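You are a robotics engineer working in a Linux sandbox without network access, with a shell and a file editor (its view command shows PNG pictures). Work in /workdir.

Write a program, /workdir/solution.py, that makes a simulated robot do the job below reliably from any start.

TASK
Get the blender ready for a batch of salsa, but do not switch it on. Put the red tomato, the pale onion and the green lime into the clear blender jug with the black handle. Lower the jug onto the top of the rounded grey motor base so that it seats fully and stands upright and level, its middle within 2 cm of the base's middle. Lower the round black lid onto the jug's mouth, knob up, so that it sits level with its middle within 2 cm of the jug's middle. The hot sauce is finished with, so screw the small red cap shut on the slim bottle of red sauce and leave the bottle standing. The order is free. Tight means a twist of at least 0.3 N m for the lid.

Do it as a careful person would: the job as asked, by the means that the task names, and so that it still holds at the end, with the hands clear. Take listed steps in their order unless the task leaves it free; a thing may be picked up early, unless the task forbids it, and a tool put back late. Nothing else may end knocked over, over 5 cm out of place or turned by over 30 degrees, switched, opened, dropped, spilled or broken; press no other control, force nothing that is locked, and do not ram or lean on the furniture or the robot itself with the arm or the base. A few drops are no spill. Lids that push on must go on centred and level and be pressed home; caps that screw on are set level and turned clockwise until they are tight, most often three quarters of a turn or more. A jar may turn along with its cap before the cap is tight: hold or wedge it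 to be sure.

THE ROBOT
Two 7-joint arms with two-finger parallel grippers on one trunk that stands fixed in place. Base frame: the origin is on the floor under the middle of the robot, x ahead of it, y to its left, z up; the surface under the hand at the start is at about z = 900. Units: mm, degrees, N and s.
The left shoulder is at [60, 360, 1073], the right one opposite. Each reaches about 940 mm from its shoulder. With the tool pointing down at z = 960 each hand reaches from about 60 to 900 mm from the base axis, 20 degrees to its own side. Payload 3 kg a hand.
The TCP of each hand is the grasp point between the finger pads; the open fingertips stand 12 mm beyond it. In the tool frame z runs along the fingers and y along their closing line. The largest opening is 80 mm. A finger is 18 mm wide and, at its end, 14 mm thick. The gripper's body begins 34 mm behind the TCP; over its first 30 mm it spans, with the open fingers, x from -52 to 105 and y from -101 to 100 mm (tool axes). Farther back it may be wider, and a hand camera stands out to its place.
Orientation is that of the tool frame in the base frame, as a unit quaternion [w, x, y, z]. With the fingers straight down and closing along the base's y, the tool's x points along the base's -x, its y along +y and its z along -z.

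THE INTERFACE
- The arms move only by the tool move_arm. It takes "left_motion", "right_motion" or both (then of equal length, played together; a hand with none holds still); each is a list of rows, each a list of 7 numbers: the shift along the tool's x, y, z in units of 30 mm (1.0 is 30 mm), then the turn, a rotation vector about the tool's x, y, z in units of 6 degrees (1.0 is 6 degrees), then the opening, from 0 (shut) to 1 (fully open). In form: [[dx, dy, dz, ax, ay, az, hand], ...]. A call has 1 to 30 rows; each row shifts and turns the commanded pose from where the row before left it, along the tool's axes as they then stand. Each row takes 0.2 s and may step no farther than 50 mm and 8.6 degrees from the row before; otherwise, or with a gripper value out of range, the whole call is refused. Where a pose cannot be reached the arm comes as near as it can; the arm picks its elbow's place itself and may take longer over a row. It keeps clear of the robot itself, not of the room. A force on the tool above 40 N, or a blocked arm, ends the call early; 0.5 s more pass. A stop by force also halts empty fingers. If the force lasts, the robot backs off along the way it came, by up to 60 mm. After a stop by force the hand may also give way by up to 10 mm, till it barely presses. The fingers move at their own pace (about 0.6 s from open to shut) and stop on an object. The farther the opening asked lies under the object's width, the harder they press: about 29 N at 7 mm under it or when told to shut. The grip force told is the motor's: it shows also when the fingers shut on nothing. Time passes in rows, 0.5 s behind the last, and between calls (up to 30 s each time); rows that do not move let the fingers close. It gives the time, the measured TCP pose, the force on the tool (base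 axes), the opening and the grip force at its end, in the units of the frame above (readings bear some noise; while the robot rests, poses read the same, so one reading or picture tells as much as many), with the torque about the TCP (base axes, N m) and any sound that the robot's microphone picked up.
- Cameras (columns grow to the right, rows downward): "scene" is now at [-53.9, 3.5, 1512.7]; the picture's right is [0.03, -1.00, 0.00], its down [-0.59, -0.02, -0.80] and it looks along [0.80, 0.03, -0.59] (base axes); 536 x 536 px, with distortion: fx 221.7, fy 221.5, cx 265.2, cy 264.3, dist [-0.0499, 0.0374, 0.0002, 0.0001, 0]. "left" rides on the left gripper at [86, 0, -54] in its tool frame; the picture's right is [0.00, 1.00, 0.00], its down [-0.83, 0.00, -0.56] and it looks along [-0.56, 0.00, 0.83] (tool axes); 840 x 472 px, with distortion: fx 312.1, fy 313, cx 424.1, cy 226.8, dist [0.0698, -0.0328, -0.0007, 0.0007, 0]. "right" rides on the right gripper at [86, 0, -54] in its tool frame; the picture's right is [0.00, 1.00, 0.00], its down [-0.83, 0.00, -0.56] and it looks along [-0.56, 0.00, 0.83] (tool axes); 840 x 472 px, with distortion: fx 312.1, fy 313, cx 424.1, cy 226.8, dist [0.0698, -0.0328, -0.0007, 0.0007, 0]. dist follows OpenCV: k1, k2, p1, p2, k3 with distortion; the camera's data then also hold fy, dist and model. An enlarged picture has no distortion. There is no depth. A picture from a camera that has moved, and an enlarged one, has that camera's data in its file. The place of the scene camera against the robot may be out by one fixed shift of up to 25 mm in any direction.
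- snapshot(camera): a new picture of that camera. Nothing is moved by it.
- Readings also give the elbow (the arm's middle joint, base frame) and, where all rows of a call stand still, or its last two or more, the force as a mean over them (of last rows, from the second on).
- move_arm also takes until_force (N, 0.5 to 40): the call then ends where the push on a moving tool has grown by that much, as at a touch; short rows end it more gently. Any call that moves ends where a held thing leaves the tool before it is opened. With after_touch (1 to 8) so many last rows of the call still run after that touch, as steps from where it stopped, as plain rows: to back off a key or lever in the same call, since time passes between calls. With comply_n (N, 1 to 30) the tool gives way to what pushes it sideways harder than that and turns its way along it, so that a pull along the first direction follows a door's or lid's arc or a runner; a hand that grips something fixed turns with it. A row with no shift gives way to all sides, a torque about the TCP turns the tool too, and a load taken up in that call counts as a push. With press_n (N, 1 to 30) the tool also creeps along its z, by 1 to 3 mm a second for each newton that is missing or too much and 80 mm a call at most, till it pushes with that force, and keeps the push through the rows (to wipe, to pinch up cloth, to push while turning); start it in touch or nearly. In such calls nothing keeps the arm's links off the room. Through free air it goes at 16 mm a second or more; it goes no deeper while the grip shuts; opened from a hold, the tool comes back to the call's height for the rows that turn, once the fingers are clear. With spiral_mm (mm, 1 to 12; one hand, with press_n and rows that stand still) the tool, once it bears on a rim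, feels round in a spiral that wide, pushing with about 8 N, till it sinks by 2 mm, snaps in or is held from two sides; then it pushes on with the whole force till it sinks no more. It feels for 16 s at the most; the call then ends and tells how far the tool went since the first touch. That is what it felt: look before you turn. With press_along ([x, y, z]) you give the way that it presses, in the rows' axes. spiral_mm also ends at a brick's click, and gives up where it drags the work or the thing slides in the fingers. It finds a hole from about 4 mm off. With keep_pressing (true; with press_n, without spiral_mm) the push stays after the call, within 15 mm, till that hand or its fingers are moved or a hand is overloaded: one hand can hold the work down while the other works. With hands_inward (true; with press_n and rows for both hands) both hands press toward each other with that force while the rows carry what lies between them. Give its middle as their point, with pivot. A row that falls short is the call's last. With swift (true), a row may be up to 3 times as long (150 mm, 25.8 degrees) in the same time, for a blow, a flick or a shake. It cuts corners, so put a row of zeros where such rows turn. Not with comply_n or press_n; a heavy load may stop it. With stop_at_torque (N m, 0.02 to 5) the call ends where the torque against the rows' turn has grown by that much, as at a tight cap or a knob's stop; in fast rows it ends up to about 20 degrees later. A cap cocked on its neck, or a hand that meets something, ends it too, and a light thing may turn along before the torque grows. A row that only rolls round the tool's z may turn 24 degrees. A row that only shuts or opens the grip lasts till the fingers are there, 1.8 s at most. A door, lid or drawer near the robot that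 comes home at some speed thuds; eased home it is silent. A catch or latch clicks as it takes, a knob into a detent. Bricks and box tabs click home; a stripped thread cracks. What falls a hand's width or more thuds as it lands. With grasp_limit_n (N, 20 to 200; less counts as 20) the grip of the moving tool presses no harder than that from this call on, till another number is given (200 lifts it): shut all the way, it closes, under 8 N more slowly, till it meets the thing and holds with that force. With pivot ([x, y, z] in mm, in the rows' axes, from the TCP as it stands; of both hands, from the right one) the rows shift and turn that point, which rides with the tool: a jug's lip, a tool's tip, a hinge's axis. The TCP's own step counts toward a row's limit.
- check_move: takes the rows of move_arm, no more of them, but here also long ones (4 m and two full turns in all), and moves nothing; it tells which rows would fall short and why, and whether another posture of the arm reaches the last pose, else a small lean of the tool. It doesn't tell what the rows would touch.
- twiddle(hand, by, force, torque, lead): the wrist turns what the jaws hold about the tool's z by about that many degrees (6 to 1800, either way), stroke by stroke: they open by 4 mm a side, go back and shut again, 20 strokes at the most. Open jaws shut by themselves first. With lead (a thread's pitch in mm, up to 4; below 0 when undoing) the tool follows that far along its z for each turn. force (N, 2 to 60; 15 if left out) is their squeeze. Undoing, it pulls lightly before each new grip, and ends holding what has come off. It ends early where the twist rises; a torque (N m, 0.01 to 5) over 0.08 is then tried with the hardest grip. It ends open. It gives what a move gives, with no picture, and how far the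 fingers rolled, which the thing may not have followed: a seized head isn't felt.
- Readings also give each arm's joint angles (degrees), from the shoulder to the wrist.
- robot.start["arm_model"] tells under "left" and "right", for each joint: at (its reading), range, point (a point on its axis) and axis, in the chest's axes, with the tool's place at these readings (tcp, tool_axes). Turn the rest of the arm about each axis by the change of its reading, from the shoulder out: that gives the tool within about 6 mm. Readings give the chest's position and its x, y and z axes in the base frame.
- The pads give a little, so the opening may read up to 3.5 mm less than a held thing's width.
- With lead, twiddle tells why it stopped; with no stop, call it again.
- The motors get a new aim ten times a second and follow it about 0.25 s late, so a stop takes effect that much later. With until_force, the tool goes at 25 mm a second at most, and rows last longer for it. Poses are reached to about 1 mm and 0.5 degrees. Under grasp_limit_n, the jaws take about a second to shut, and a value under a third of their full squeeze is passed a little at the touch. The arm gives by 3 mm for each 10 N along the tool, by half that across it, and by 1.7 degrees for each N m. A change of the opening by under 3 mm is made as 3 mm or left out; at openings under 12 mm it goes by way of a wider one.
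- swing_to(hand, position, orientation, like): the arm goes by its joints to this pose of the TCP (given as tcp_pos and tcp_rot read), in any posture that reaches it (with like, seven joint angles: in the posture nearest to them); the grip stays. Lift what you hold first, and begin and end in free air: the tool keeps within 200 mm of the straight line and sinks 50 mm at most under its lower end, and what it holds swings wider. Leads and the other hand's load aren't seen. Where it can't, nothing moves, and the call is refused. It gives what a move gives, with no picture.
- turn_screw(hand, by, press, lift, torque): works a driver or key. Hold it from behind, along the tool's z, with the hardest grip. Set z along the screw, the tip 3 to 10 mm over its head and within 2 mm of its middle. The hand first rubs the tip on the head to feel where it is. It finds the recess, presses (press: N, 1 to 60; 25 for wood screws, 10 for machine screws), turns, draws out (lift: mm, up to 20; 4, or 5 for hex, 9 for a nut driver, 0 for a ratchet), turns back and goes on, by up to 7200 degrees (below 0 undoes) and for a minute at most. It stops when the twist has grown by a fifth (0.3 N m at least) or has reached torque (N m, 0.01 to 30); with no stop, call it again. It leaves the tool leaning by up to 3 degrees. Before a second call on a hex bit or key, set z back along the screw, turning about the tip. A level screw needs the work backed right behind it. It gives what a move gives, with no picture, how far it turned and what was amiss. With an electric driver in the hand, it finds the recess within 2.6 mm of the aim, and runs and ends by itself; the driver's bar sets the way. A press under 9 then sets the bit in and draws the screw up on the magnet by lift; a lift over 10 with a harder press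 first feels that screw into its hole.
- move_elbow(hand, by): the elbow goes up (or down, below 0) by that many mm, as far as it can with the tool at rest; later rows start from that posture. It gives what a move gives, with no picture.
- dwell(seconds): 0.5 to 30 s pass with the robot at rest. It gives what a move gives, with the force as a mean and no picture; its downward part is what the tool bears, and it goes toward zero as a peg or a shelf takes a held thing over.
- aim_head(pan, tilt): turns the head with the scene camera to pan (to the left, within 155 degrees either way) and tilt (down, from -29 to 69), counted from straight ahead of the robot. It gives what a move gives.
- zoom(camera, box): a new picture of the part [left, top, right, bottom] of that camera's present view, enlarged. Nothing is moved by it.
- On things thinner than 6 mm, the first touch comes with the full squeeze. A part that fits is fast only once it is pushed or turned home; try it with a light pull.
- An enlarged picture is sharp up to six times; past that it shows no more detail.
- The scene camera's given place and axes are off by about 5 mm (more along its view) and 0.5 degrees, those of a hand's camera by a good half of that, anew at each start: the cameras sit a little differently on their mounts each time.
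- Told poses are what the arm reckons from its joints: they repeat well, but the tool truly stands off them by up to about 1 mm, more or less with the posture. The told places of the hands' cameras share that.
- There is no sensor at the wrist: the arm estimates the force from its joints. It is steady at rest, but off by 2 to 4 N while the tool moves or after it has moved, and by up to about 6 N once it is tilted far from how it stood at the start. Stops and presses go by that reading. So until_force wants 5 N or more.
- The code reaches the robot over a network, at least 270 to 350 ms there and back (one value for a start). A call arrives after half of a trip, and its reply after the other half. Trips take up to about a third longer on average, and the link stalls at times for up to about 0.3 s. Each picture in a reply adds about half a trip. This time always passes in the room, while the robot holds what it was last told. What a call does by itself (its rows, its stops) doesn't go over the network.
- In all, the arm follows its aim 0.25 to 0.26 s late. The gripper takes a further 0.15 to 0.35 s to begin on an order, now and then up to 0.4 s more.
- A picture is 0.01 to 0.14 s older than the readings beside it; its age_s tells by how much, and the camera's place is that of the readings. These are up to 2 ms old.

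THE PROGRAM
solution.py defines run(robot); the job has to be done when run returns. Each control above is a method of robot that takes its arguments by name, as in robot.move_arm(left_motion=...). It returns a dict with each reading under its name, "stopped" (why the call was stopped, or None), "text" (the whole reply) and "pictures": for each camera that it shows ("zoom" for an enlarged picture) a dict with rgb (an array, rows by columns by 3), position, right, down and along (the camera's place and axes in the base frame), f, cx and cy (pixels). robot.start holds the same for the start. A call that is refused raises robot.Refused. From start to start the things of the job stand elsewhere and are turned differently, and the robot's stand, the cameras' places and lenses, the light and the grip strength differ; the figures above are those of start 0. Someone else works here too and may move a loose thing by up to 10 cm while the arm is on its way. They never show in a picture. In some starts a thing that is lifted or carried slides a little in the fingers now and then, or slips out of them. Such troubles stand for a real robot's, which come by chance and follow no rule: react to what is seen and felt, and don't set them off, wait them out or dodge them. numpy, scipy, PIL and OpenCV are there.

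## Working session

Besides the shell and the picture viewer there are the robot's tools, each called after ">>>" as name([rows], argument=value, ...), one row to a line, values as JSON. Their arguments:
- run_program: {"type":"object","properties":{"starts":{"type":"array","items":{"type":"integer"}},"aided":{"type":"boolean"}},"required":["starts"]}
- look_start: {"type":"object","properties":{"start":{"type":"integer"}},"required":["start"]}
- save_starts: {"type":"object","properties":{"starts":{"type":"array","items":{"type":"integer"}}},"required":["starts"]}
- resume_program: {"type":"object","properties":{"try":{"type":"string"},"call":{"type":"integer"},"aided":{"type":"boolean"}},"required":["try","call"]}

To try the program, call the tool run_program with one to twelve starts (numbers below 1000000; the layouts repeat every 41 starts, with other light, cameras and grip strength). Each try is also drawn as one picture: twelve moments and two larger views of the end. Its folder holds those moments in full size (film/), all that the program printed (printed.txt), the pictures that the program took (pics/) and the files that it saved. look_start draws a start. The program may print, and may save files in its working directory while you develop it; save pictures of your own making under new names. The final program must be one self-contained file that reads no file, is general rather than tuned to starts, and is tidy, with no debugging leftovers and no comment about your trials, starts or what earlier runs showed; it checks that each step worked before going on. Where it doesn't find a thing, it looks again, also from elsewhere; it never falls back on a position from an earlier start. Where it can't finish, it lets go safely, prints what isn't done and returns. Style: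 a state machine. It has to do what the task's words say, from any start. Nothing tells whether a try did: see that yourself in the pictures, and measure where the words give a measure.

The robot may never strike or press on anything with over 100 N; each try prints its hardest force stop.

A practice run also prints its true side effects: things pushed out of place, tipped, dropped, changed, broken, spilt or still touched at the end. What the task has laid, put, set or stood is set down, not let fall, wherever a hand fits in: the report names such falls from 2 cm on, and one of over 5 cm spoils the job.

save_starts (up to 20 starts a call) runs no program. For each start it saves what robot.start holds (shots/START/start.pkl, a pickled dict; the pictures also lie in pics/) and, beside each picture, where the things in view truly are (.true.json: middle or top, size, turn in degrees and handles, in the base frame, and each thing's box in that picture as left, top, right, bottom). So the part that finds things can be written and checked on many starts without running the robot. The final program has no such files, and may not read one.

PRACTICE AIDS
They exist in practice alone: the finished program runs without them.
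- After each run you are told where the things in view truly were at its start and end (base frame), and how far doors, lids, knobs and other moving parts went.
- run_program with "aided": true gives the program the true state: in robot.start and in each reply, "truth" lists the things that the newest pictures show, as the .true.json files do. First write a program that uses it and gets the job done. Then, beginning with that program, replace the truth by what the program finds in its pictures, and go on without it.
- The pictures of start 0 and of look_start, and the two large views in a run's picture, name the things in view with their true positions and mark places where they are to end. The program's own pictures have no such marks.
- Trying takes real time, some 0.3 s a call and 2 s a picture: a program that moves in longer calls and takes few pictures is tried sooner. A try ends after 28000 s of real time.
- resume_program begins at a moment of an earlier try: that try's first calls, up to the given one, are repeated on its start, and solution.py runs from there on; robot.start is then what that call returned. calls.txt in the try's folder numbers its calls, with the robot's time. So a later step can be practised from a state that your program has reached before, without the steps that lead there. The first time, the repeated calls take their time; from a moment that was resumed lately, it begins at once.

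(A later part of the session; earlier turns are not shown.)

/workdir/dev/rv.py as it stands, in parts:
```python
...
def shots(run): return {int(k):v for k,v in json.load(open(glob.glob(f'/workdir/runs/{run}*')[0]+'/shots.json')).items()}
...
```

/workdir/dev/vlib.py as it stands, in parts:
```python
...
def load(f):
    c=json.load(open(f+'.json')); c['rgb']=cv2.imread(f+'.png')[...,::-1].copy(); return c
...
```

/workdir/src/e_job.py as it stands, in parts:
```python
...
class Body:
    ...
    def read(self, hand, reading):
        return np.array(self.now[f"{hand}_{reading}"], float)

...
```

```bash
cd /workdir; cat src/e_job.py
```

```text
# ---------------------------------------------------------------- the robot

class Body:
    """The robot's controls, in poses and postures instead of rows."""

    def __init__(self, robot):
        self.robot, self.now = robot, dict(robot.start)
        self.asked = dict.fromkeys(HANDS, 80.0)
        self.shift, self.cast = {}, {}

    def call(self, control, **arguments):
        """Runs a control and tells why it stopped, if it did."""
        try:
            reply = getattr(self.robot, control)(**arguments)
        except self.robot.Refused as refusal:
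            raise Trouble(f"{control} was refused: {refusal}") from None
        self.now.update(reply)
        return reply.get("stopped")

    def read(self, hand, reading):
        return np.array(self.now[f"{hand}_{reading}"], float)

    def pose(self, hand):
        return self.read(hand, "tcp_pos"), Rotation.from_quat(np.roll(self.read(hand, "tcp_rot"), -1)).as_matrix()

    def posture(self, hand):
        return self.read(hand, "joint angles")

    def calibrate(self, hand):
        """Finds how the hand camera sits on its mount from the present picture, and gives that view."""
        picture = self.now["pictures"][hand]
        view = View(picture)
        shift, score = camera_shift(view, *self.pose(hand), self.read(hand, "opening"))
        self.shift[hand], self.cast[hand] = shift * (score > 0.45), view.cast
        return View(picture, self.shift[hand], self.cast[hand])

    def view(self, hand):
        self.call("snapshot", camera=hand)
        return View(self.now["pictures"][hand], self.shift[hand], self.cast[hand])

    def grip(self, hand, opening):
        self.asked[hand] = opening
        self.call("move_arm", **{hand + "_motion": [[0, 0, 0, 0, 0, 0, opening / 80]] * 2})

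    def move(self, hand, pose, pace=22, touch=None):
        """A straight move, pace mm to a row. With touch (N), tells whether it ended at a touch."""
        at, rows = self.pose(hand), []
        for place, axes in between(at, pose, min(steps(at, pose, pace, 5), 30)):
            rows.append([*((place - at[0]) @ at[1] / 30), *(np.degrees(rotvec(at[1].T @ axes)) / 6), self.asked[hand] / 80])
            at = place, axes
        options = {"until_force": touch} if touch else {}
        stopped = self.call("move_arm", **{hand + "_motion": np.round(rows, 4).tolist()}, **options)
        if stopped and touch and "as much as was asked" in stopped:
            return True
        if stopped:
            raise Trouble(stopped)
        if steps(self.pose(hand), pose, 6, 3) > 1:
            raise Trouble(f"the {hand} hand fell short of its pose")
        return False

    def swing(self, hand, arm, route):
        """Goes by the joints through a list of postures, in short stages."""
        for start, end in zip(route, route[1:]):
            stages = int(np.abs((end - start) * (1, 1, 1, 1, 0.7, 0.7, 0.3)).max() // 45) + 1
            for q in np.linspace(start, end, stages + 1)[1:]:
                place, axes = arm.pose(q[None])
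                stopped = self.call("swing_to", hand=hand, position=place[0].tolist(), like=q.tolist(),
                                    orientation=np.roll(Rotation.from_matrix(axes[0]).as_quat(), 1).tolist())
                if stopped or np.abs(self.posture(hand) - q).max() > 25:
                    raise Trouble(stopped or f"the {hand} arm took another posture")


# ---------------------------------------------------------------- the job

STEPS = {
    "jug": "the jug is not on the motor base", "onion": "the onion is not in the jug",
    "lime": "the lime is not in the jug", "tomato": "the tomato is not in the jug",
    "lid": "the lid is not on the jug", "cap": "the cap is not on the bottle", "screw": "the cap is not screwed tight",
}
MOST_TRIES = 7

# For each thing: the least outline score to know it where it is expected, and to trust a find elsewhere.
SCORES = {"tomato": (0.3, 0.45), "lime": (0.3, 0.45), "onion": (0.25, 0.35), "lid": (0.28, 0.4),
          "jug": (0.25, 0.38), "base": (0.35, 0.5), "bottle": (0.15, 0.22), "cap": (0.28, 0.38)}

# For each thing: the opening asked to hold it, and the least and the most that the opening then reads.
HOLDS = {"tomato": (61.5, 54, 68), "lime": (40, 41, 62), "onion": (64, 64.5, 78), "lid": (0, 42, 56),
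         "cap": (0, 20, 31), "bottle": (0, 16, 50), "jug": (0, 1.2, 10)}

# Things that drop into a mouth: how deep, and how far apart to try when they land on its rim.
SEATS = {"lid": (LID_PLUG, 4.5), "cap": (11, 1.6)}


def rings_of_tries(count):
    """Offsets on a honeycomb of unit pitch, nearest first."""
    offsets = grid(span(3, 1), span(3, 1)) @ [(1, 0, 0), (0.5, 0.866, 0)]
    return offsets[np.lexsort((bearing(offsets), norm(offsets).round(2)))[:count]]


class Job:
    """The state machine. Each state is a method that returns the name of the next one."""

    def __init__(self, robot):
        self.body, self.world, self.tactics = Body(robot), World(), Tactics(robot.start)
        self.done, self.tries, self.lost = set(), Counter(), set(SCORES)
        self.step = self.plan = self.in_hand = None
        self.trail, self.backs, self.views = [], {}, []

    def run(self):
        state = "orient"
        while state != "end":
            try:
                state = getattr(self, state)()
            except Trouble as trouble:
                print(f"{state}: {trouble}")
                self.tries["recover"] += 1
                state = "recover" if self.tries["recover"] < 40 else "give_up"

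    # ---- states

    def orient(self):
        """Calibrates the hand cameras and finds the counter."""
        views = [self.body.calibrate(hand) for hand in HANDS]
        self.world.origin, self.world.turn, _ = find_room(views)
        self.tactics.aim_rest(np.array([620.0, 0, COUNTER]))
        for hand in HANDS:
            self.body.swing(hand, self.tactics.arms[hand], [self.body.posture(hand), self.tactics.rest[hand]])
        self.views = views + [self.body.view(hand) for hand in HANDS]
        self.world.origin, self.world.turn, _ = find_room(self.views)
        self.tactics.aim_rest(self.world.from_room(np.array([250, 300, COUNTER])))
        return "survey"

    def survey(self):
        """With both hands at rest, checks where the things are; looks from elsewhere for any that are lost."""
        self.rest_hands()
        views, self.views = self.views or [self.body.view(hand) for hand in HANDS], []
        self.find_things(views, SCORES)
        targets = [self.world.place[name] for name in self.lost if name in self.world.place]
        targets += list(self.world.from_room(np.array([(330, 90, 900), (330, 380, 900), (120, 430, 900), (120, 130, 900.0)])))
        for target in targets:
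            if self.lost:
                self.find_things(self.look_at(target), self.lost.copy())
        for name in self.lost:
            print(f"The {name} is nowhere to be seen.")
            self.world.place.pop(name, None)
        self.lost.clear()
        self.rest_hands()
        return "choose"

    def choose(self):
        """Plans the first open step that can be done now."""
        steps_left = [step for step in STEPS if step not in self.done and self.tries[step] < MOST_TRIES]
        for step in steps_left:
            if step == "lid" and steps_left[0] != "lid":
                continue
            self.step, self.plan = step, self.plan_step(step) or self.plan_step(step)
            if self.plan:
                self.tries[step] += 1
                return "reach"
        if not steps_left:
            return "report"
        self.tries[steps_left[0]] += 3
        self.lost = set(SCORES) - set(self.world.place) - self.done
        return "survey"

    def reach(self):
        """Brings the open fingers round the thing, looking at it on the way."""
        plan, hand = self.plan, self.plan.hand
        self.travel(hand, plan.q_before)
        self.approach(hand, plan, plan.name, 72 if plan.goal == "held" else GRIPS[plan.name][0])
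        return "grasp"

    def grasp(self):
        plan, body = self.plan, self.body
        body.grip(plan.hand, HOLDS[plan.name][0])
        if plan.name == "tomato" and body.read(plan.hand, "grip_force") < 2:
            body.grip(plan.hand, HOLDS["tomato"][0] - 3.2)
        self.check_hold()
        if plan.goal == "held":
            return "screw"
        self.in_hand, self.trail = (np.eye(3), -plan.offset @ plan.axes), [body.pose(plan.hand)]
        return "carry"

    def carry(self):
        plan = self.plan
        for i, place in enumerate(plan.path):
            pose = place, plan.axes if i < 2 else plan.end_axes
            if i == 0 or steps(self.body.pose(plan.hand), self.corrected(pose), 2, 1) > 1:
                self.body.move(plan.hand, self.corrected(pose), 8 if i == 0 else 20)
                self.trail.append(self.body.pose(plan.hand))
                self.check_hold()
                self.steady(pose)
            if i == 0 and plan.goal == "base":
                self.check_base()
        return "seat" if plan.name in SEATS and plan.goal != "counter" else "lower"

    def lower(self):
        """Sets the thing down, or holds a fruit as deep in the jug's mouth as the hand fits."""
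        plan = self.plan
        into_jug = plan.goal == "jug"
        pose = self.corrected((plan.end - (0 if into_jug else 8) * UP, plan.end_axes))
        touched = self.body.move(plan.hand, pose, 3.5, touch=10 if plan.name == "jug" else 6)
        short = self.body.pose(plan.hand)[0][2] - pose[0][2]
        if (into_jug and touched) or short > 22:
            raise Trouble(f"the {plan.name} met something on the way down")
        self.check_hold()
        return "release"

    def seat(self):
        """Lowers the lid or the cap into its mouth; where it lands on the rim, tries a little beside."""
        plan, body = self.plan, self.body
        depth, pitch = SEATS[plan.name]
        if plan.name == "cap":
            self.aim_at_neck()
        for offset in pitch * rings_of_tries(19):
            body.move(plan.hand, self.corrected((plan.end + offset + 5 * UP, plan.end_axes)), 8)
            pose = self.corrected((plan.end + offset - (depth + 7) * UP, plan.end_axes))
            touched = body.move(plan.hand, pose, 2.5, touch=6)
            sunk = depth + 7 - (body.pose(plan.hand)[0][2] - pose[0][2])
            self.check_hold()
            if touched and sunk > 0.6 * depth:
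                plan["foot"] = plan.foot + offset - depth * UP
                return "release"
            body.move(plan.hand, self.corrected((plan.end + offset + 5 * UP, plan.end_axes)), 8)
            if not touched:
                break
        raise Trouble(f"the {plan.name} did not find its seat")

    def release(self):
        """Lets go, draws back and sees whether the thing stands as it should."""
        plan, world = self.plan, self.world
        self.in_hand = None
        self.backs[plan.hand] = GRIPS[plan.name][0], 60
        self.back_off(plan.hand)
        if plan.name in FRUITS and plan.goal == "jug":
            del world.place[plan.name]
            self.done.add(plan.name)
            self.body.view(plan.hand)
            return "survey"
        world.place[plan.name], world.yaw[plan.name] = plan.foot, world.yaw[plan.name] + plan.turn
        self.sight(plan.hand, plan.name, 20)
        if plan.goal != "counter":
            if norm(flat(world.place[plan.name] - world.place[plan.goal])) > 12:
                raise Trouble(f"the {plan.name} is off the middle of the {plan.goal}")
            self.done.add(plan.name)
        return "survey"

    def screw(self):
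        """With the bottle held, the other hand turns the cap till it is tight."""
        hand, body = OTHER[self.plan.hand], self.body
        self.travel(hand, self.plan.turn.q_before)
        self.approach(hand, self.plan.turn, "cap", 50)
        rolled, stopped = 0, None
        while rolled < 1400 and not stopped:
            stopped = body.call("twiddle", hand=hand, by=540, force=20, torque=0.45, lead=3.5)
            rolled += abs(body.now.get("fingers rolled", 540))
        body.asked[hand] = 50
        if "twist" not in (stopped or ""):
            self.done.discard("cap")
            raise Trouble(f"the cap did not come tight ({stopped})")
        self.back_off(hand)
        self.sight(hand, "cap", 8)
        self.done.add("screw")
        self.travel(hand, self.tactics.rest[hand])
        self.back_off(self.plan.hand)
        return "survey"

    def recover(self):
        """Puts back what is still held, the way it came, and frees both hands."""
        plan = self.plan
        if self.in_hand is not None:
            self.in_hand, self.backs[plan.hand] = None, (GRIPS[plan.name][0], 60)
            self.lost.add(plan.name)
            if self.holding():
                for pose in self.trail[:0:-1]:
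                    self.body.move(plan.hand, pose, 20)
                self.body.move(plan.hand, self.trail[0], 3.5, touch=8)
        for hand in reversed(list(self.backs)):
            self.back_off(hand)
            self.travel(hand, self.tactics.rest[hand])
        return "survey"

    def give_up(self):
        for hand in HANDS:
            try:
                self.body.grip(hand, 80)
            except Trouble as trouble:
                print(trouble)
        return "report"

    def report(self):
        missing = [text for step, text in STEPS.items() if step not in self.done]
        print("Not done: " + "; ".join(missing) + "." if missing else "The blender is ready and the sauce is shut.")
        return "end"

    # ---- looking

    def find_things(self, views, names):
        """Brings the beliefs about the named things up to date, as far as the views show them."""
        world = self.world
        for name in SCORES:
            if name in names and not (name in FRUITS and name in self.done):
                known, (seen, found) = world.place.get(name), SCORES[name]
                if known is not None:
                    place, yaw, score = max((refine([view], name, known, world.yaw[name], 7) for view in views),
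                                            key=lambda fit: fit[2])
                    if score > seen and name not in self.lost or score > found:
                        if norm(place - known) > 6:
                            world.place[name], world.yaw[name] = place, yaw
                        self.lost.discard(name)
                    elif name not in self.done:
                        self.search_for(views, name, None if name in self.lost else known)
                else:
                    self.search_for(views, name, None)
            hull = RED_HULLS.get(name)
            for view in views if hull is not None else ():
                if name in world.place:
                    view.drain(world.place[name] + hull)
                elif name in self.done and "jug" in world.place:
                    view.drain(world.place["jug"] + turned((55, 20), (66, JUG_HEIGHT)))

    def search_for(self, views, name, near):
        """Searches the free part of the counter, or only that around a place."""
        world = self.world
        tiles = world.from_room(grid(np.arange(40, 640, 80), np.arange(40, 720, 80), [COUNTER]))
        others = [(world.place[other], radius_of(other) + radius_of(name) - 22)
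                  for other in world.place if other != name and other not in self.lost]

        def allowed(places):
            free = world.on_counter(places, 10) & (near is None or norm(flat(places - near)) < 125)
            for place, distance in others:
                free &= norm(flat(places - place)) > distance
            return free

        place, yaw, score = search(views, name, tiles if near is None else tiles[norm(flat(tiles - near)) < 180], allowed)
        if score > SCORES[name][1]:
            world.place[name], world.yaw[name] = place, yaw
            self.lost.discard(name)

    def look_at(self, target):
        """A view of a place on the counter from nearly above it, by the hand that gets there more easily."""
        toward = unit(flat(-target))
        eyes = np.array([flat(target) + back * toward + z * UP for back in (30, 120, 220) for z in (1330, 1420)])
        self.rest_hands()
        options = [(hand, self.tactics.planner(self.world, hand).viewpoint(target, eyes, self.tactics.rest[hand]))
                   for hand in HANDS]
        hand, pose = min(options, key=lambda option: np.inf if option[1] is None else option[1].cost)
        if pose is not None:
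            self.travel(hand, pose.q)
        return [self.body.view(hand)]

    def sight(self, hand, name, reach):
        """Measures a thing from close by; gives how far that is from where it was believed to be."""
        world = self.world
        known = world.place[name]
        place, yaw, score = refine([self.body.view(hand)], "cap top" if name == "cap" else name, known, world.yaw[name], reach)
        if score < SCORES[name][0] or norm(place - known) > reach:
            self.lost.add(name)
            raise Trouble(f"the {name} is not where it was expected")
        world.place[name], world.yaw[name] = place, yaw
        return place - known

    def check_base(self):
        known = self.world.place["base"]
        self.find_things([self.body.view(OTHER[self.plan.hand])], ["base"])
        if norm(self.world.place["base"] - known) > 10:
            raise Trouble("the motor base has moved")

    def aim_at_neck(self):
        plan, world = self.plan, self.world
        place, _, score = refine([self.body.view(plan.hand)], "neck", world.place["bottle"], 0, 7)
        if score < 0.25:
            self.lost.add("bottle")
            raise Trouble("the bottle is not where it was expected")
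        shift = flat(place - plan.foot)
        world.place["bottle"] = place
        plan.update(end=plan.end + shift, foot=plan.foot + shift)

    # ---- handling

    def plan_step(self, step):
        world, tactics = self.world, self.tactics
        needs = {"jug": ("jug", "base"), "cap": ("cap", "bottle"), "screw": ("cap", "bottle")}.get(step, (step, "jug"))
        if not all(name in world.place for name in needs):
            return None
        if step == "screw":
            return tactics.screwing(world, 3) if "cap" in self.done else None
        if step in FRUITS:
            return tactics.into_jug(world, step)
        return {"jug": tactics.onto_base, "lid": tactics.onto_jug, "cap": tactics.onto_bottle}[step](world)

    def travel(self, hand, q):
        """Moves an arm through free air to a posture."""
        planner = self.tactics.planner(self.world, hand, self.body.posture(OTHER[hand]))
        for _ in range(6):
            route = planner.free_path(self.body.posture(hand), q, self.tactics.rest[hand])
            if route is not None:
                return self.body.swing(hand, planner.arm, route)
        raise Trouble(f"no free way for the {hand} arm")

    def rest_hands(self):
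        for hand, q in self.tactics.rest.items():
            if np.abs(self.body.posture(hand) - q).max() > 12:
                self.travel(hand, q)
            if self.body.asked[hand] < 80:
                self.body.grip(hand, 80)

    def approach(self, hand, plan, name, opening):
        """Goes in along the fingers, in stages, and aims anew at each by what the hand's camera sees."""
        start = self.world.place[name]
        self.body.grip(hand, opening)
        place = plan.place
        for distance in (30, 0):
            self.sight(hand, name, 12)
            shift = self.world.place[name] - start
            if norm(shift) > 12:
                raise Trouble(f"the {name} has moved")
            plan["place"] = place + shift
            self.backs[hand] = opening, APPROACH - distance
            if self.body.move(hand, (plan.place - distance * plan.axes[:, 2], plan.axes), 5, touch=9):
                if norm(self.body.pose(hand)[0] - plan.place) > 4:
                    raise Trouble(f"the hand met something on its way to the {name}")
        if norm(self.sight(hand, name, 12)) > 7:
            raise Trouble(f"the {name} has moved")
        if "path" in plan:
            plan.path[0] += shift

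    def back_off(self, hand):
        """Opens the fingers and draws them back along themselves."""
        opening, distance = self.backs.pop(hand)
        self.body.grip(hand, opening)
        place, axes = self.body.pose(hand)
        self.body.move(hand, (place - distance * axes[:, 2], axes), 10)

    def holding(self):
        hand, (_, least, most) = self.plan.hand, HOLDS[self.plan.name]
        return least < self.body.read(hand, "opening") < most and self.body.read(hand, "grip_force") > 1

    def check_hold(self):
        if not self.holding():
            raise Trouble(f"the {self.plan.name} is not in the hand")

    def corrected(self, pose):
        """The pose that puts the held thing where this planned pose would, given how it now sits in the fingers."""
        (place, axes), (tilt, foot) = pose, self.in_hand
        return place + axes @ (-self.plan.offset @ self.plan.axes - tilt @ foot), axes @ tilt

    def steady(self, pose):
        """Sees how the jug, the lid or the cap hangs in the fingers, and makes up for any sag or slide."""
        plan = self.plan
        if plan.name not in ("jug", "lid", "cap"):
            return
        place, axes = self.body.pose(plan.hand)
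        tilt, foot = self.in_hand
        yaw = self.world.yaw[plan.name] + bearing(axes[:, 1]) - bearing(plan.axes[:, 1])
        reach, slide = {"jug": (24, 22), "lid": (9, 8), "cap": (5, 5)}[plan.name]
        seen, _, score = refine([self.body.view(plan.hand)], plan.name, place + axes @ foot, yaw, reach, slide)
        if score < SCORES[plan.name][0]:
            return
        foot = (seen - place) @ axes
        if plan.name == "jug":
            mouth = (JUG_HEIGHT * UP - plan.offset) @ plan.axes
            tilt = Rotation.align_vectors([UP @ plan.axes], [unit(mouth - foot)])[0].as_matrix()
        self.in_hand = tilt, foot
        if steps((place, axes), self.corrected(pose), 2.5, 1) > 1:
            self.body.move(plan.hand, self.corrected(pose), 8)


def run(robot):
    Job(robot).run()
```

```bash
cd /workdir; cat dev/debug_tail.py dev/rv.py dev/build.sh dev/dry.py dev/vlib.py; head -40 runs/017_start0/calls.txt
```

```text
# ======== practice-only logging
import json, time, os
np.set_printoptions(precision=1, suppress=True, linewidth=220)
_N={'tomato':'tomato','onion':'onion','lime':'lime','lid':'blender lid','jug':'blender jug','base':'blender','bottle':'hot sauce bottle','cap':'lid','cap top':'lid','neck':'hot sauce bottle'}
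_log=open('log.txt','w'); _T={}; _n=[0]; _shots={}; _clock=[0]
def L(*a): print(f'{_n[0]:3d} {_clock[0]:6.1f}',*a,file=_log,flush=True)
def _tp(n):
    t=_T.get(_N[n])
    if t is None: return None
    p=np.array(t['centre'],float)
    if n=='jug': p=p-25*heading(t['yaw'])
    p[2]=t['foot_top_z'][0]; return p
_call=Body.call
def _c(self,control,**a):
    _n[0]+=1
    try: r=_call(self,control,**a)
    except Trouble as e: L('REFUSED',e); raise
    _clock[0]=self.now['clock']
    if control=='snapshot':
        _T.clear()
        for t in self.now.get('truth') or []: _T[t['name']]=t
        h=a['camera']; _shots[_n[0]]=dict(hand=h,shift=list(map(float,self.shift[h])),cast=list(map(float,self.cast[h])),truth=dict(_T),pos=self.now[h+'_tcp_pos'],rot=self.now[h+'_tcp_rot'],opening=self.now[h+'_opening'])
        json.dump(_shots,open('shots.json','w'))
    else:
        h=a.get('hand') or ('left' if 'left_motion' in a else 'right')
        L('   ',control,h,self.read(h,'tcp_pos'),'op',self.read(h,'opening'),'gf',self.read(h,'grip_force'),'F',self.read(h,'ft_force'),'q',self.posture(h).round().astype(int),('dq %.0f'%np.abs(self.posture(h)-a['like']).max()) if 'like' in a else '',(r or '')[:110], {k:v for k,v in self.now.items() if k in('fingers rolled','strokes')} or '',[l for l in self.now['text'].split('\n') if not l.startswith(('left','right','clock','chest','head','stopped'))] or '')
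    return r
Body.call=_c
_refine=refine; _quiet=[0]
def refine(views,name,place,yaw,reach,slide=0):
    r=_refine(views,name,place,yaw,reach,slide)
    if not _quiet[0]:
        t=_tp(name); L('  SEE',name,'slide' if slide else '','%.2f'%r[2],'at',r[0],'moved',r[0]-place,'err',None if t is None else r[0]-t,'tilt',_T.get(_N[name],{}).get('tilt'))
    return r
_ft=Job.find_things
def _f(self,views,names):
    _quiet[0]=1; _ft(self,views,names); _quiet[0]=0
    L('  FOUND',' '.join(f'{n}{(self.world.place[n]-_tp(n)).round().astype(int)}' if _tp(n) is not None else f'{n}@{self.world.place[n].round().astype(int)}' for n in self.world.place),'lost',self.lost)
Job.find_things=_f
_search=search
def search(views,name,tiles,allowed):
    r=_search(views,name,tiles,allowed); t=_tp(name); L('  SEARCH',name,len(views),'%.2f'%r[2],r[0],'true',t); return r
def _wrap(name):
    f=getattr(Job,name)
    def g(self):
        t0=time.process_time(); L(name.upper())
        try: r=f(self)
        except Trouble as e: L('TROUBLE',name,e); raise
        if name=='orient': L('room',self.world.origin,self.world.turn,self.body.shift)
        if name=='choose' and r=='reach':
            p=self.plan; L('PLAN',self.step,p.name,'->',p.goal,p.hand,'cost %.0f'%p.cost,'lean',p.get('lean'),'place',p.place,'end',p.get('end'),'cpu %.0f'%(time.process_time()-t0))
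        return r
    setattr(Job,name,g)
for _s in 'orient survey choose reach grasp carry lower seat release screw recover give_up report'.split(): _wrap(_s)
exec(open('/workdir/dev/vlib.py').read())
import glob
def shots(run): return {int(k):v for k,v in json.load(open(glob.glob(f'/workdir/runs/{run}*')[0]+'/shots.json')).items()}
def rview(run,n,S=None):
    S=S or shots(run); s=S[n]; d=glob.glob(f'/workdir/runs/{run}*')[0]
    c=load(f'{d}/pics/{n:03d}_{s["hand"]}'); v=View(c,s['shift'],np.array(s['cast'],np.float32)); v.rgb=c['rgb']; v.T=s['truth']; v.s=s; return v
def draw(v,name,place,yaw,col=(0,255,255),im=None):
    im=v.rgb[...,::-1].copy() if im is None else im
    for c,w,cl in (SHAPES[name] if isinstance(name,str) else name):
        P,_=v.outline(place+cl@spin(UP,yaw).T,48)
        for u in v.project(P): cv2.circle(im,(int(round(u[0])),int(round(u[1]))),1,col,-1)
    return im
if __name__=='__main__':
    run,name=sys.argv[1:3]; ims=[]
    for n in map(int,sys.argv[3:]):
        v=rview(run,n); p=true_place(v.T,name)
        im=v.rgb[...,::-1].copy() if p is None else draw(v,name,p,v.T[NAMES[name]]['yaw'])
        cv2.putText(im,str(n),(5,20),0,.7,(0,255,255),2); ims.append(im)
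    sheet(ims,2)
#!/bin/bash
cd /workdir; cat src/a_head.py src/b_vision.py src/c_model.py src/d_plan.py src/e_job.py > solution.py
[ "$1" = final ] || cat dev/debug_tail.py >> solution.py
python3 -m py_compile solution.py && wc -l solution.py
exec(open('/workdir/dev/vlib.py').read())
for f in ('c_model','d_plan'): exec(compile(open(f'/workdir/src/{f}.py').read(),f,'exec'))
rooms=pickle.load(open('/workdir/dev/rooms.pkl','rb'))
def setup(s):
    d=pickle.load(open(f'/workdir/shots/{s}/start.pkl','rb')); T=truth(s); w=World(); w.origin,w.turn=rooms[s]
    if 'microwave time dial' in T and s!=32: w.origin=flat(np.array(T['microwave time dial']['centre'])-(67,661,0)); w.turn=0
    for n in NAMES:
        p=true_place(T,n); w.place[n]=p if p is not None else w.from_room(np.array([334,49,900.])); w.yaw[n]=T.get(NAMES[n],{}).get('yaw',0)
    t=Tactics(d); t.aim_rest(w.from_room(np.array([250,300,900.])))
    return d,w,t
def path(w,t,h,a,b,o=None):
    p=t.planner(w,h,o).free_path(a,b,t.rest[h]); return 'X' if p is None else str(len(p)-1)
if __name__=='__main__':
  for s in map(int,sys.argv[1:]):
    d,w,t=setup(s); t0=time.time(); out=f'{s:2d} '
    out+='rest '+' '.join(f'{t.planner(w,h).body_gap(t.rest[h][None])[0]:.0f}' for h in HANDS)+' '
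    for step in ('jug',)+FRUITS+('lid','cap'):
        for k in range(4):
            if step=='jug': p=t.onto_base(w)
            elif step=='lid': p=t.onto_jug(w)
            elif step=='cap': p=t.onto_bottle(w)
            else: p=t.into_jug(w,step)
            if p is None: out+=f'{step[:3].upper()}-NONE '; break
            a=path(w,t,p.hand,t.rest[p.hand],p.q_before)
            w.place[p.name]=p.foot; w.yaw[p.name]+=p.turn
            if p.name in FRUITS and p.goal=='jug': del w.place[p.name]
            if p.name=='lid' and p.goal=='jug': w.place['lid']=p.foot-12*UP
            if p.name=='cap' and p.goal=='bottle': w.place['cap']=p.foot-11*UP
            q=t.arms[p.hand].follow(p.q_end[None],(p.end-60*p.end_axes[:,2])[None],p.end_axes[None],8)[0][0]
            out+=f'{p.name[:3]}{">" if p.goal=="counter" else ""}:{p.hand[0]}{p.cost:.0f}/{p.lean:.0f}[{a}{path(w,t,p.hand,q,t.rest[p.hand])}] '
            if p.goal!='counter': break
    p=t.screwing(w)
    if p is None: out+='SCREW-NONE'
    else: out+=f'hold:{p.hand[0]}{p.cost:.0f}[{path(w,t,p.hand,t.rest[p.hand],p.hold.q_before)}{path(w,t,OTHER[p.hand],t.rest[OTHER[p.hand]],p.turn.q_before,p.hold.q)}]'
    print(out,f'{time.time()-t0:.0f}s',flush=True)
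import sys,pickle,json,time; sys.path.insert(0,'/workdir/dev')
for f in ('a_head','b_vision'): exec(compile(open(f'/workdir/src/{f}.py').read(),f,'exec'))
from summ import truth
from lib0 import q2R
np.set_printoptions(precision=1,suppress=True,linewidth=200)
def start_views(s):
    d=pickle.load(open(f'/workdir/shots/{s}/start.pkl','rb')); V=[];C=[]
    for h in HANDS:
        sh,sc=camera_shift(View(d['pictures'][h]),np.array(d[h+'_tcp_pos']),q2R(d[h+'_tcp_rot']),d[h+'_opening'])
        V.append(View(d['pictures'][h],sh)); C.append((sh,round(float(sc),2)))
    return d,V,C
NAMES={'tomato':'tomato','onion':'onion','lime':'lime','lid':'blender lid','jug':'blender jug','base':'blender','bottle':'hot sauce bottle','cap':'lid'}
def true_place(T,n):
    t=T.get(NAMES[n])
    if t is None: return None
    p=np.array(t['centre'],float)
    if n=='jug': p=p-25*heading(t['yaw'])
    p[2]=t['foot_top_z'][0]
    return p
def load(f):
    c=json.load(open(f+'.json')); c['rgb']=cv2.imread(f+'.png')[...,::-1].copy(); return c
_sh={}
def run_view(run,name):
    import glob
    c=load(f'/workdir/runs/{run}/pics/{name}'); s=int(run.split('start')[1]); h=name.split('_')[1]
    if s not in _sh: _sh[s]=start_views(s)
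    d,V,C=_sh[s]; i=HANDS.index(h)
    v=View(c,C[i][0],V[i].cast); v.rgb=c['rgb']; return v
def overlay(v,name,place,yaw=0,k=3,parts=None,half=None):
    im=cv2.resize(v.rgb[...,::-1].copy(),None,fx=k,fy=k,interpolation=cv2.INTER_CUBIC); U=[]
    for col,w,cl in parts or SHAPES[name]:
        P,_=v.outline(place+cl@spin(UP,yaw).T,48); uv=(v.project(P)+.5)*k-.5; U.append(uv)
        for u in uv: cv2.circle(im,(int(round(u[0])),int(round(u[1]))),1,(0,255,255),-1)
    U=np.vstack(U); c=(U.min(0)+U.max(0))/2; r=half or (U.max(0)-U.min(0)).max()*.62
    M=np.array([[1,0,r-c[0]],[0,1,r-c[1]]])*(200/r); return cv2.warpAffine(im,M,(400,400),flags=cv2.INTER_AREA)
def sheet(ims,cols=4):
    ims=list(ims)+[np.zeros_like(ims[0])]*(-len(ims)%cols)
    cv2.imwrite('/workdir/v/a.png',np.vstack([np.hstack(ims[i:i+cols]) for i in range(0,len(ims),cols)]))
1 6.7 s swing_to
2 8.6 s swing_to
3 8.9 s snapshot
4 9.4 s snapshot
5 41.6 s swing_to
6 43.9 s swing_to
7 45.6 s move_arm
8 45.9 s snapshot
9 49.7 s move_arm
10 50.0 s snapshot
11 52.6 s move_arm
12 52.9 s snapshot
13 54.7 s move_arm
14 57.5 s move_arm
15 60.4 s swing_to
16 62.5 s swing_to
17 64.9 s move_arm
18 65.2 s snapshot
19 65.7 s snapshot
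20 79.6 s swing_to
21 81.7 s swing_to
22 83.8 s move_arm
23 84.1 s snapshot
24 88.0 s move_arm
25 88.4 s snapshot
26 90.2 s move_arm
27 92.4 s move_arm
28 94.5 s swing_to
29 96.6 s swing_to
30 98.4 s move_arm
31 98.7 s snapshot
32 99.2 s snapshot
33 113.9 s swing_to
34 116.2 s swing_to
35 117.8 s move_arm
36 118.1 s snapshot
37 122.2 s move_arm
38 122.6 s snapshot
39 124.4 s move_arm
40 126.6 s move_arm
```

```bash
cd /workdir; python3 - <<'E'
import re
s=open('dev/rv.py').read()
s=s.replace("""c=load(f'{d}/pics/{n:03d}_{s["hand"]}');""","""F=[f[:-4] for f in sorted(glob.glob(d+'/pics/*.png'),key=lambda f:int(f.split('/')[-1].split('_')[0])) if '/000_' not in f]; c=load(F[sorted(S).index(n)]);""")
open('dev/rv.py','w').write(s)
E
ls runs/017_start0/pics/*.png | wc -l; python3 -c "
import json;S=json.load(open('/workdir/runs/017_start0/shots.json'));print(len(S))"; python3 dev/rv.py 017 jug 8 12 25 36 49 73; sed -n 1,80p runs/017_start0/log.txt | cut -c1-220
```

```text
93
90
  0    0.0 ORIENT
  1    6.7     swing_to left [ 309.9  330.3 1400. ] op 79.9 gf 0.0 F [0.  0.1 0.9] q [  7 -38   1 102  -1 120 -21] dq 0   
  2    8.6     swing_to right [ 309.5 -330.5 1400.2] op 79.9 gf 0.1 F [0.1 0.7 1.2] q [  7 -38   1 102  -1 120 -21] dq 0   
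  4    8.6 room [ 415. -297.    0.] 0.2 {'left': array([-0.9,  1.1, -1.2]), 'right': array([-0.3, -1.7,  0.4])}
  4    8.6 SURVEY
  4    8.6   SEARCH tomato 4 0.68 [ 520.4 -207.9  900. ] true [ 522. -209.  900.]
  4    8.6   SEARCH lime 4 0.75 [ 488.5 -108.7  900. ] true [ 491. -109.  900.]
  4    8.6   SEARCH onion 4 0.52 [494.    9.1 900. ] true [499.   9. 900.]
  4    8.6   SEARCH lid 4 0.76 [489.5 204.6 900. ] true [495. 204. 900.]
  4    8.6   SEARCH jug 4 0.60 [659.5 179.  900. ] true [663. 177. 900.]
  4    8.6   SEARCH base 4 0.88 [701.8 -98.7 900. ] true [ 706. -102.  900.]
  4    8.6   SEARCH bottle 4 0.35 [ 810.5 -242.7  900. ] true [ 815. -246.  900.]
  4    8.6   SEARCH cap 4 0.57 [ 747.  -248.2  900. ] true None
  4    8.6   FOUND tomato[-2  1  0] lime[-3  0  0] onion[-5  0  0] lid[-5  1  0] jug[-4  2  0] base[-4  3  0] bottle[-4  3  0] cap@[ 747 -248  900] lost set()
  4    8.6 CHOOSE
  4    8.6 PLAN jug jug -> base right cost 21 lean -10.0 place [ 597.   156.2 1081.3] end [ 654.2  -52.2 1231.3] cpu 11
  4    8.6 REACH
  5   41.6     swing_to right [ 523.2 -117.  1345.9] op 79.9 gf 0.0 F [-0.5 -0.8  0.6] q [ 18   0  11  77  -3 104 -43] dq 1   
  6   43.9     swing_to right [ 602.3  142.1 1169.8] op 79.9 gf 0.1 F [-0.6  0.   1.3] q [ 29  38  20  51  -4  88 -65] dq 2   
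  7   45.6     move_arm right [ 602.3  141.9 1170. ] op 40.0 gf 0.0 F [-0.5  0.2  1.1] q [ 29  38  20  51  -3  88 -65]    
  8   45.6   SEE jug  0.33 at [662.1 177.9 900. ] moved [ 2.7 -1.1  0. ] err [-0.9  0.9  0. ] tilt 0
  9   49.7     move_arm right [ 602.2  150.  1110.6] op 40.0 gf 0.1 F [ 0.4 -0.5  2.6] q [ 28  37  20  62  -3  78 -66]    
 10   49.7   SEE jug  0.38 at [662.8 176.1 900. ] moved [ 0.7 -1.8  0. ] err [-0.2 -0.9  0. ] tilt 0
 11   52.6     move_arm right [ 599.9  153.2 1081.4] op 40.0 gf 0.1 F [-1.5 -0.4  1.3] q [ 28  37  21  67  -3  74 -66]    
 12   52.6   SEE jug  0.38 at [656.1 183.  900. ] moved [-6.7  6.9  0. ] err [-6.9  6.   0. ] tilt 0
 12   52.6 TROUBLE reach the jug has moved
 12   52.6 RECOVER
 13   54.7     move_arm right [ 599.9  153.1 1081.4] op 40.0 gf 0.0 F [-1.5 -0.4  1.3] q [ 28  37  21  67  -3  74 -66]    
 14   57.5     move_arm right [ 605.   138.  1169.8] op 40.0 gf 0.0 F [ 0.2 -0.5  0.1] q [ 28  38  21  52  -3  87 -66]    
 15   60.4     swing_to right [ 524.7 -120.1 1345.3] op 40.0 gf 0.1 F [-0.9 -0.3  0.7] q [ 16   0  12  77  -2 104 -43] dq 1   
 16   62.5     swing_to right [ 309.7 -329.9 1399.3] op 40.0 gf 0.0 F [ 1.3 -0.4  1.7] q [  5 -38   2 103  -1 120 -20] dq 1   
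 16   62.5 SURVEY
 17   64.9     move_arm right [ 310.2 -330.  1399.3] op 79.9 gf 0.0 F [ 1.4 -0.5  1.3] q [  5 -38   2 102  -1 120 -20]    
 19   64.9   FOUND tomato[-2  1  0] lime[-3  0  0] onion[-5  0  0] lid[-5  1  0] jug[-7  6  0] base[-4  3  0] bottle[-4  3  0] cap@[ 747 -248  900] lost set()
 19   64.9 CHOOSE
 19   64.9 PLAN jug jug -> base right cost 17 lean 10.0 place [ 622.9  125.4 1081.3] end [ 658.5 -149.1 1231.3] cpu 11
 19   64.9 REACH
 20   79.6     swing_to right [ 535.8 -151.3 1354.1] op 79.9 gf 0.1 F [ 0.  -0.5  0.9] q [ 20   0   7  76  -6 105 -62] dq 5   
 21   81.7     swing_to right [ 609.6  133.1 1169.7] op 79.9 gf 0.1 F [ 0.  -2.5  0.6] q [  42   38    5   49  -13   90 -104] dq 2   
 22   83.8     move_arm right [ 609.6  133.6 1169.9] op 40.0 gf 0.1 F [ 0.  -1.8  0.7] q [  42   38    5   49  -13   90 -104]    
 23   83.8   SEE jug  0.29 at [655.5 180.3 900. ] moved [-0.7 -2.7  0. ] err [-7.5  3.3  0. ] tilt 0
 24   88.0     move_arm right [ 617.5  125.2 1111.2] op 40.0 gf 0.1 F [-0.3 -0.6  2.7] q [  40   35    5   64  -13   79 -103]    
 25   88.0   SEE jug  0.23 at [662.1 184.8 900. ] moved [6.7 4.4 0. ] err [-0.9  7.8  0. ] tilt 0
 25   88.0 TROUBLE reach the jug is not where it was expected
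 25   88.0 RECOVER
 26   90.2     move_arm right [ 617.4  125.1 1111.2] op 40.0 gf 0.0 F [-0.3 -0.6  2.8] q [  40   35    5   64  -13   79 -103]    
 27   92.4     move_arm right [ 607.9  130.7 1170.4] op 40.0 gf 0.0 F [0.3 0.2 0. ] q [  42   37    5   51  -13   89 -104]    
 28   94.5     swing_to right [ 532.9 -150.6 1354. ] op 40.0 gf 0.2 F [-1.5 -0.4  0.8] q [ 30   0  -3  77  -7 105 -62] dq 7   
 29   96.6     swing_to right [ 309.8 -330.7 1399.6] op 40.0 gf 0.1 F [ 0.2 -0.9  0.1] q [  6 -38   1 102  -1 120 -19] dq 0   
 29   96.6 SURVEY
 30   98.4     move_arm right [ 309.9 -330.2 1399.9] op 79.9 gf 0.0 F [ 0.4 -1.1  0.3] q [  7 -38   1 102  -1 120 -20]    
 32   98.4   FOUND tomato[-2  1  0] lime[-3  0  0] onion[-5  0  0] lid[-5  1  0] jug[-8  3  0] base[-4  3  0] bottle[-4  3  0] cap@[ 747 -248  900] lost set()
 32   98.4 CHOOSE
 32   98.4 PLAN jug jug -> base right cost 20 lean -10.0 place [ 597.9  147.1 1081.3] end [ 650.1  -56.9 1231.3] cpu 11
 32   98.4 REACH
 33  113.9     swing_to right [ 531.3 -144.2 1355.7] op 79.9 gf 0.0 F [-1.4 -1.6 -0.5] q [ 19   0   3  75   6 106 -51] dq 6   
 34  116.2     swing_to right [ 605.5  133.6 1169.7] op 79.9 gf 0.0 F [ 0.1 -0.5  1.7] q [ 42  39  -5  48  13  92 -81] dq 2   
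 35  117.8     move_arm right [ 605.5  133.6 1169.6] op 40.0 gf 0.0 F [-0.6 -0.6  1.7] q [ 42  39  -5  48  13  92 -81]    
 36  117.8   SEE jug  0.29 at [648.1 187.4 900. ] moved [-7.3  7.1  0. ] err [-14.9  10.4   0. ] tilt 0
 37  122.2     move_arm right [ 592.9  149.2 1112. ] op 40.0 gf 0.2 F [ 0.1 -0.6  3.2] q [ 44  35  -4  62  12  81 -82]    
 38  122.2   SEE jug  0.31 at [643.9 188.5 900. ] moved [-4.2  1.1  0. ] err [-19.1  11.5   0. ] tilt 0
 38  122.2 TROUBLE reach the jug has moved
 38  122.2 RECOVER
 39  124.4     move_arm right [ 593.   149.2 1111.6] op 40.0 gf 0.0 F [ 0.  -0.5  3. ] q [ 44  35  -4  62  12  81 -82]    
 40  126.6     move_arm right [ 598.9  140.4 1170.8] op 40.0 gf 0.1 F [-0.1 -0.7  0.9] q [ 42  38  -3  49  12  91 -81]    
 41  128.7     swing_to right [ 528.7 -140.5 1354.8] op 40.0 gf 0.0 F [-0.3  0.   1.2] q [ 28   0  -5  76   5 106 -50] dq 4   
 42  131.0     swing_to right [ 309.9 -329.9 1399.8] op 40.0 gf 0.2 F [1.9 0.2 1.3] q [  6 -38   1 102  -1 120 -19] dq 0   
 42  131.0 SURVEY
 43  132.6     move_arm right [ 310.1 -329.7 1399.8] op 79.9 gf 0.1 F [2.  0.1 1.3] q [  7 -38   1 102  -1 120 -19]    
 45  132.6   FOUND tomato[-2  1  0] lime[-3  0  0] onion[-5  0  0] lid[-5  1  0] jug[-9  4  0] base[-4  3  0] bottle[-4  3  0] cap@[ 747 -248  900] lost set()
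 45  132.6 CHOOSE
 45  132.6 PLAN jug jug -> base right cost 19 lean -10.0 place [ 588.6  169.1 1081.3] end [ 664.1  -43.9 1231.3] cpu 8
 45  132.6 REACH
 46  144.7     swing_to right [ 525.1 -130.6 1350. ] op 79.9 gf 0.2 F [ 0.2 -1.5  0.8] q [ 23  -2   2  79   4 102 -39] dq 1   
 47  147.5     swing_to right [ 591.3  152.8 1169.8] op 79.9 gf 0.0 F [ 0.5 -0.7  0.3] q [ 39  34   5  56   6  84 -58] dq 5   
 48  149.9     move_arm right [ 591.2  153.8 1170.2] op 40.0 gf 0.1 F [ 0.5 -0.6  1. ] q [ 39  35   5  56   6  84 -58]    
 49  149.9   SEE jug  0.22 at [652.7 179.4 900. ] moved [-1.3 -1.3  0. ] err [-10.3   2.4   0. ] tilt 0
 49  149.9 TROUBLE reach the jug is not where it was expected
 49  149.9 RECOVER
 49  149.9 SURVEY
```

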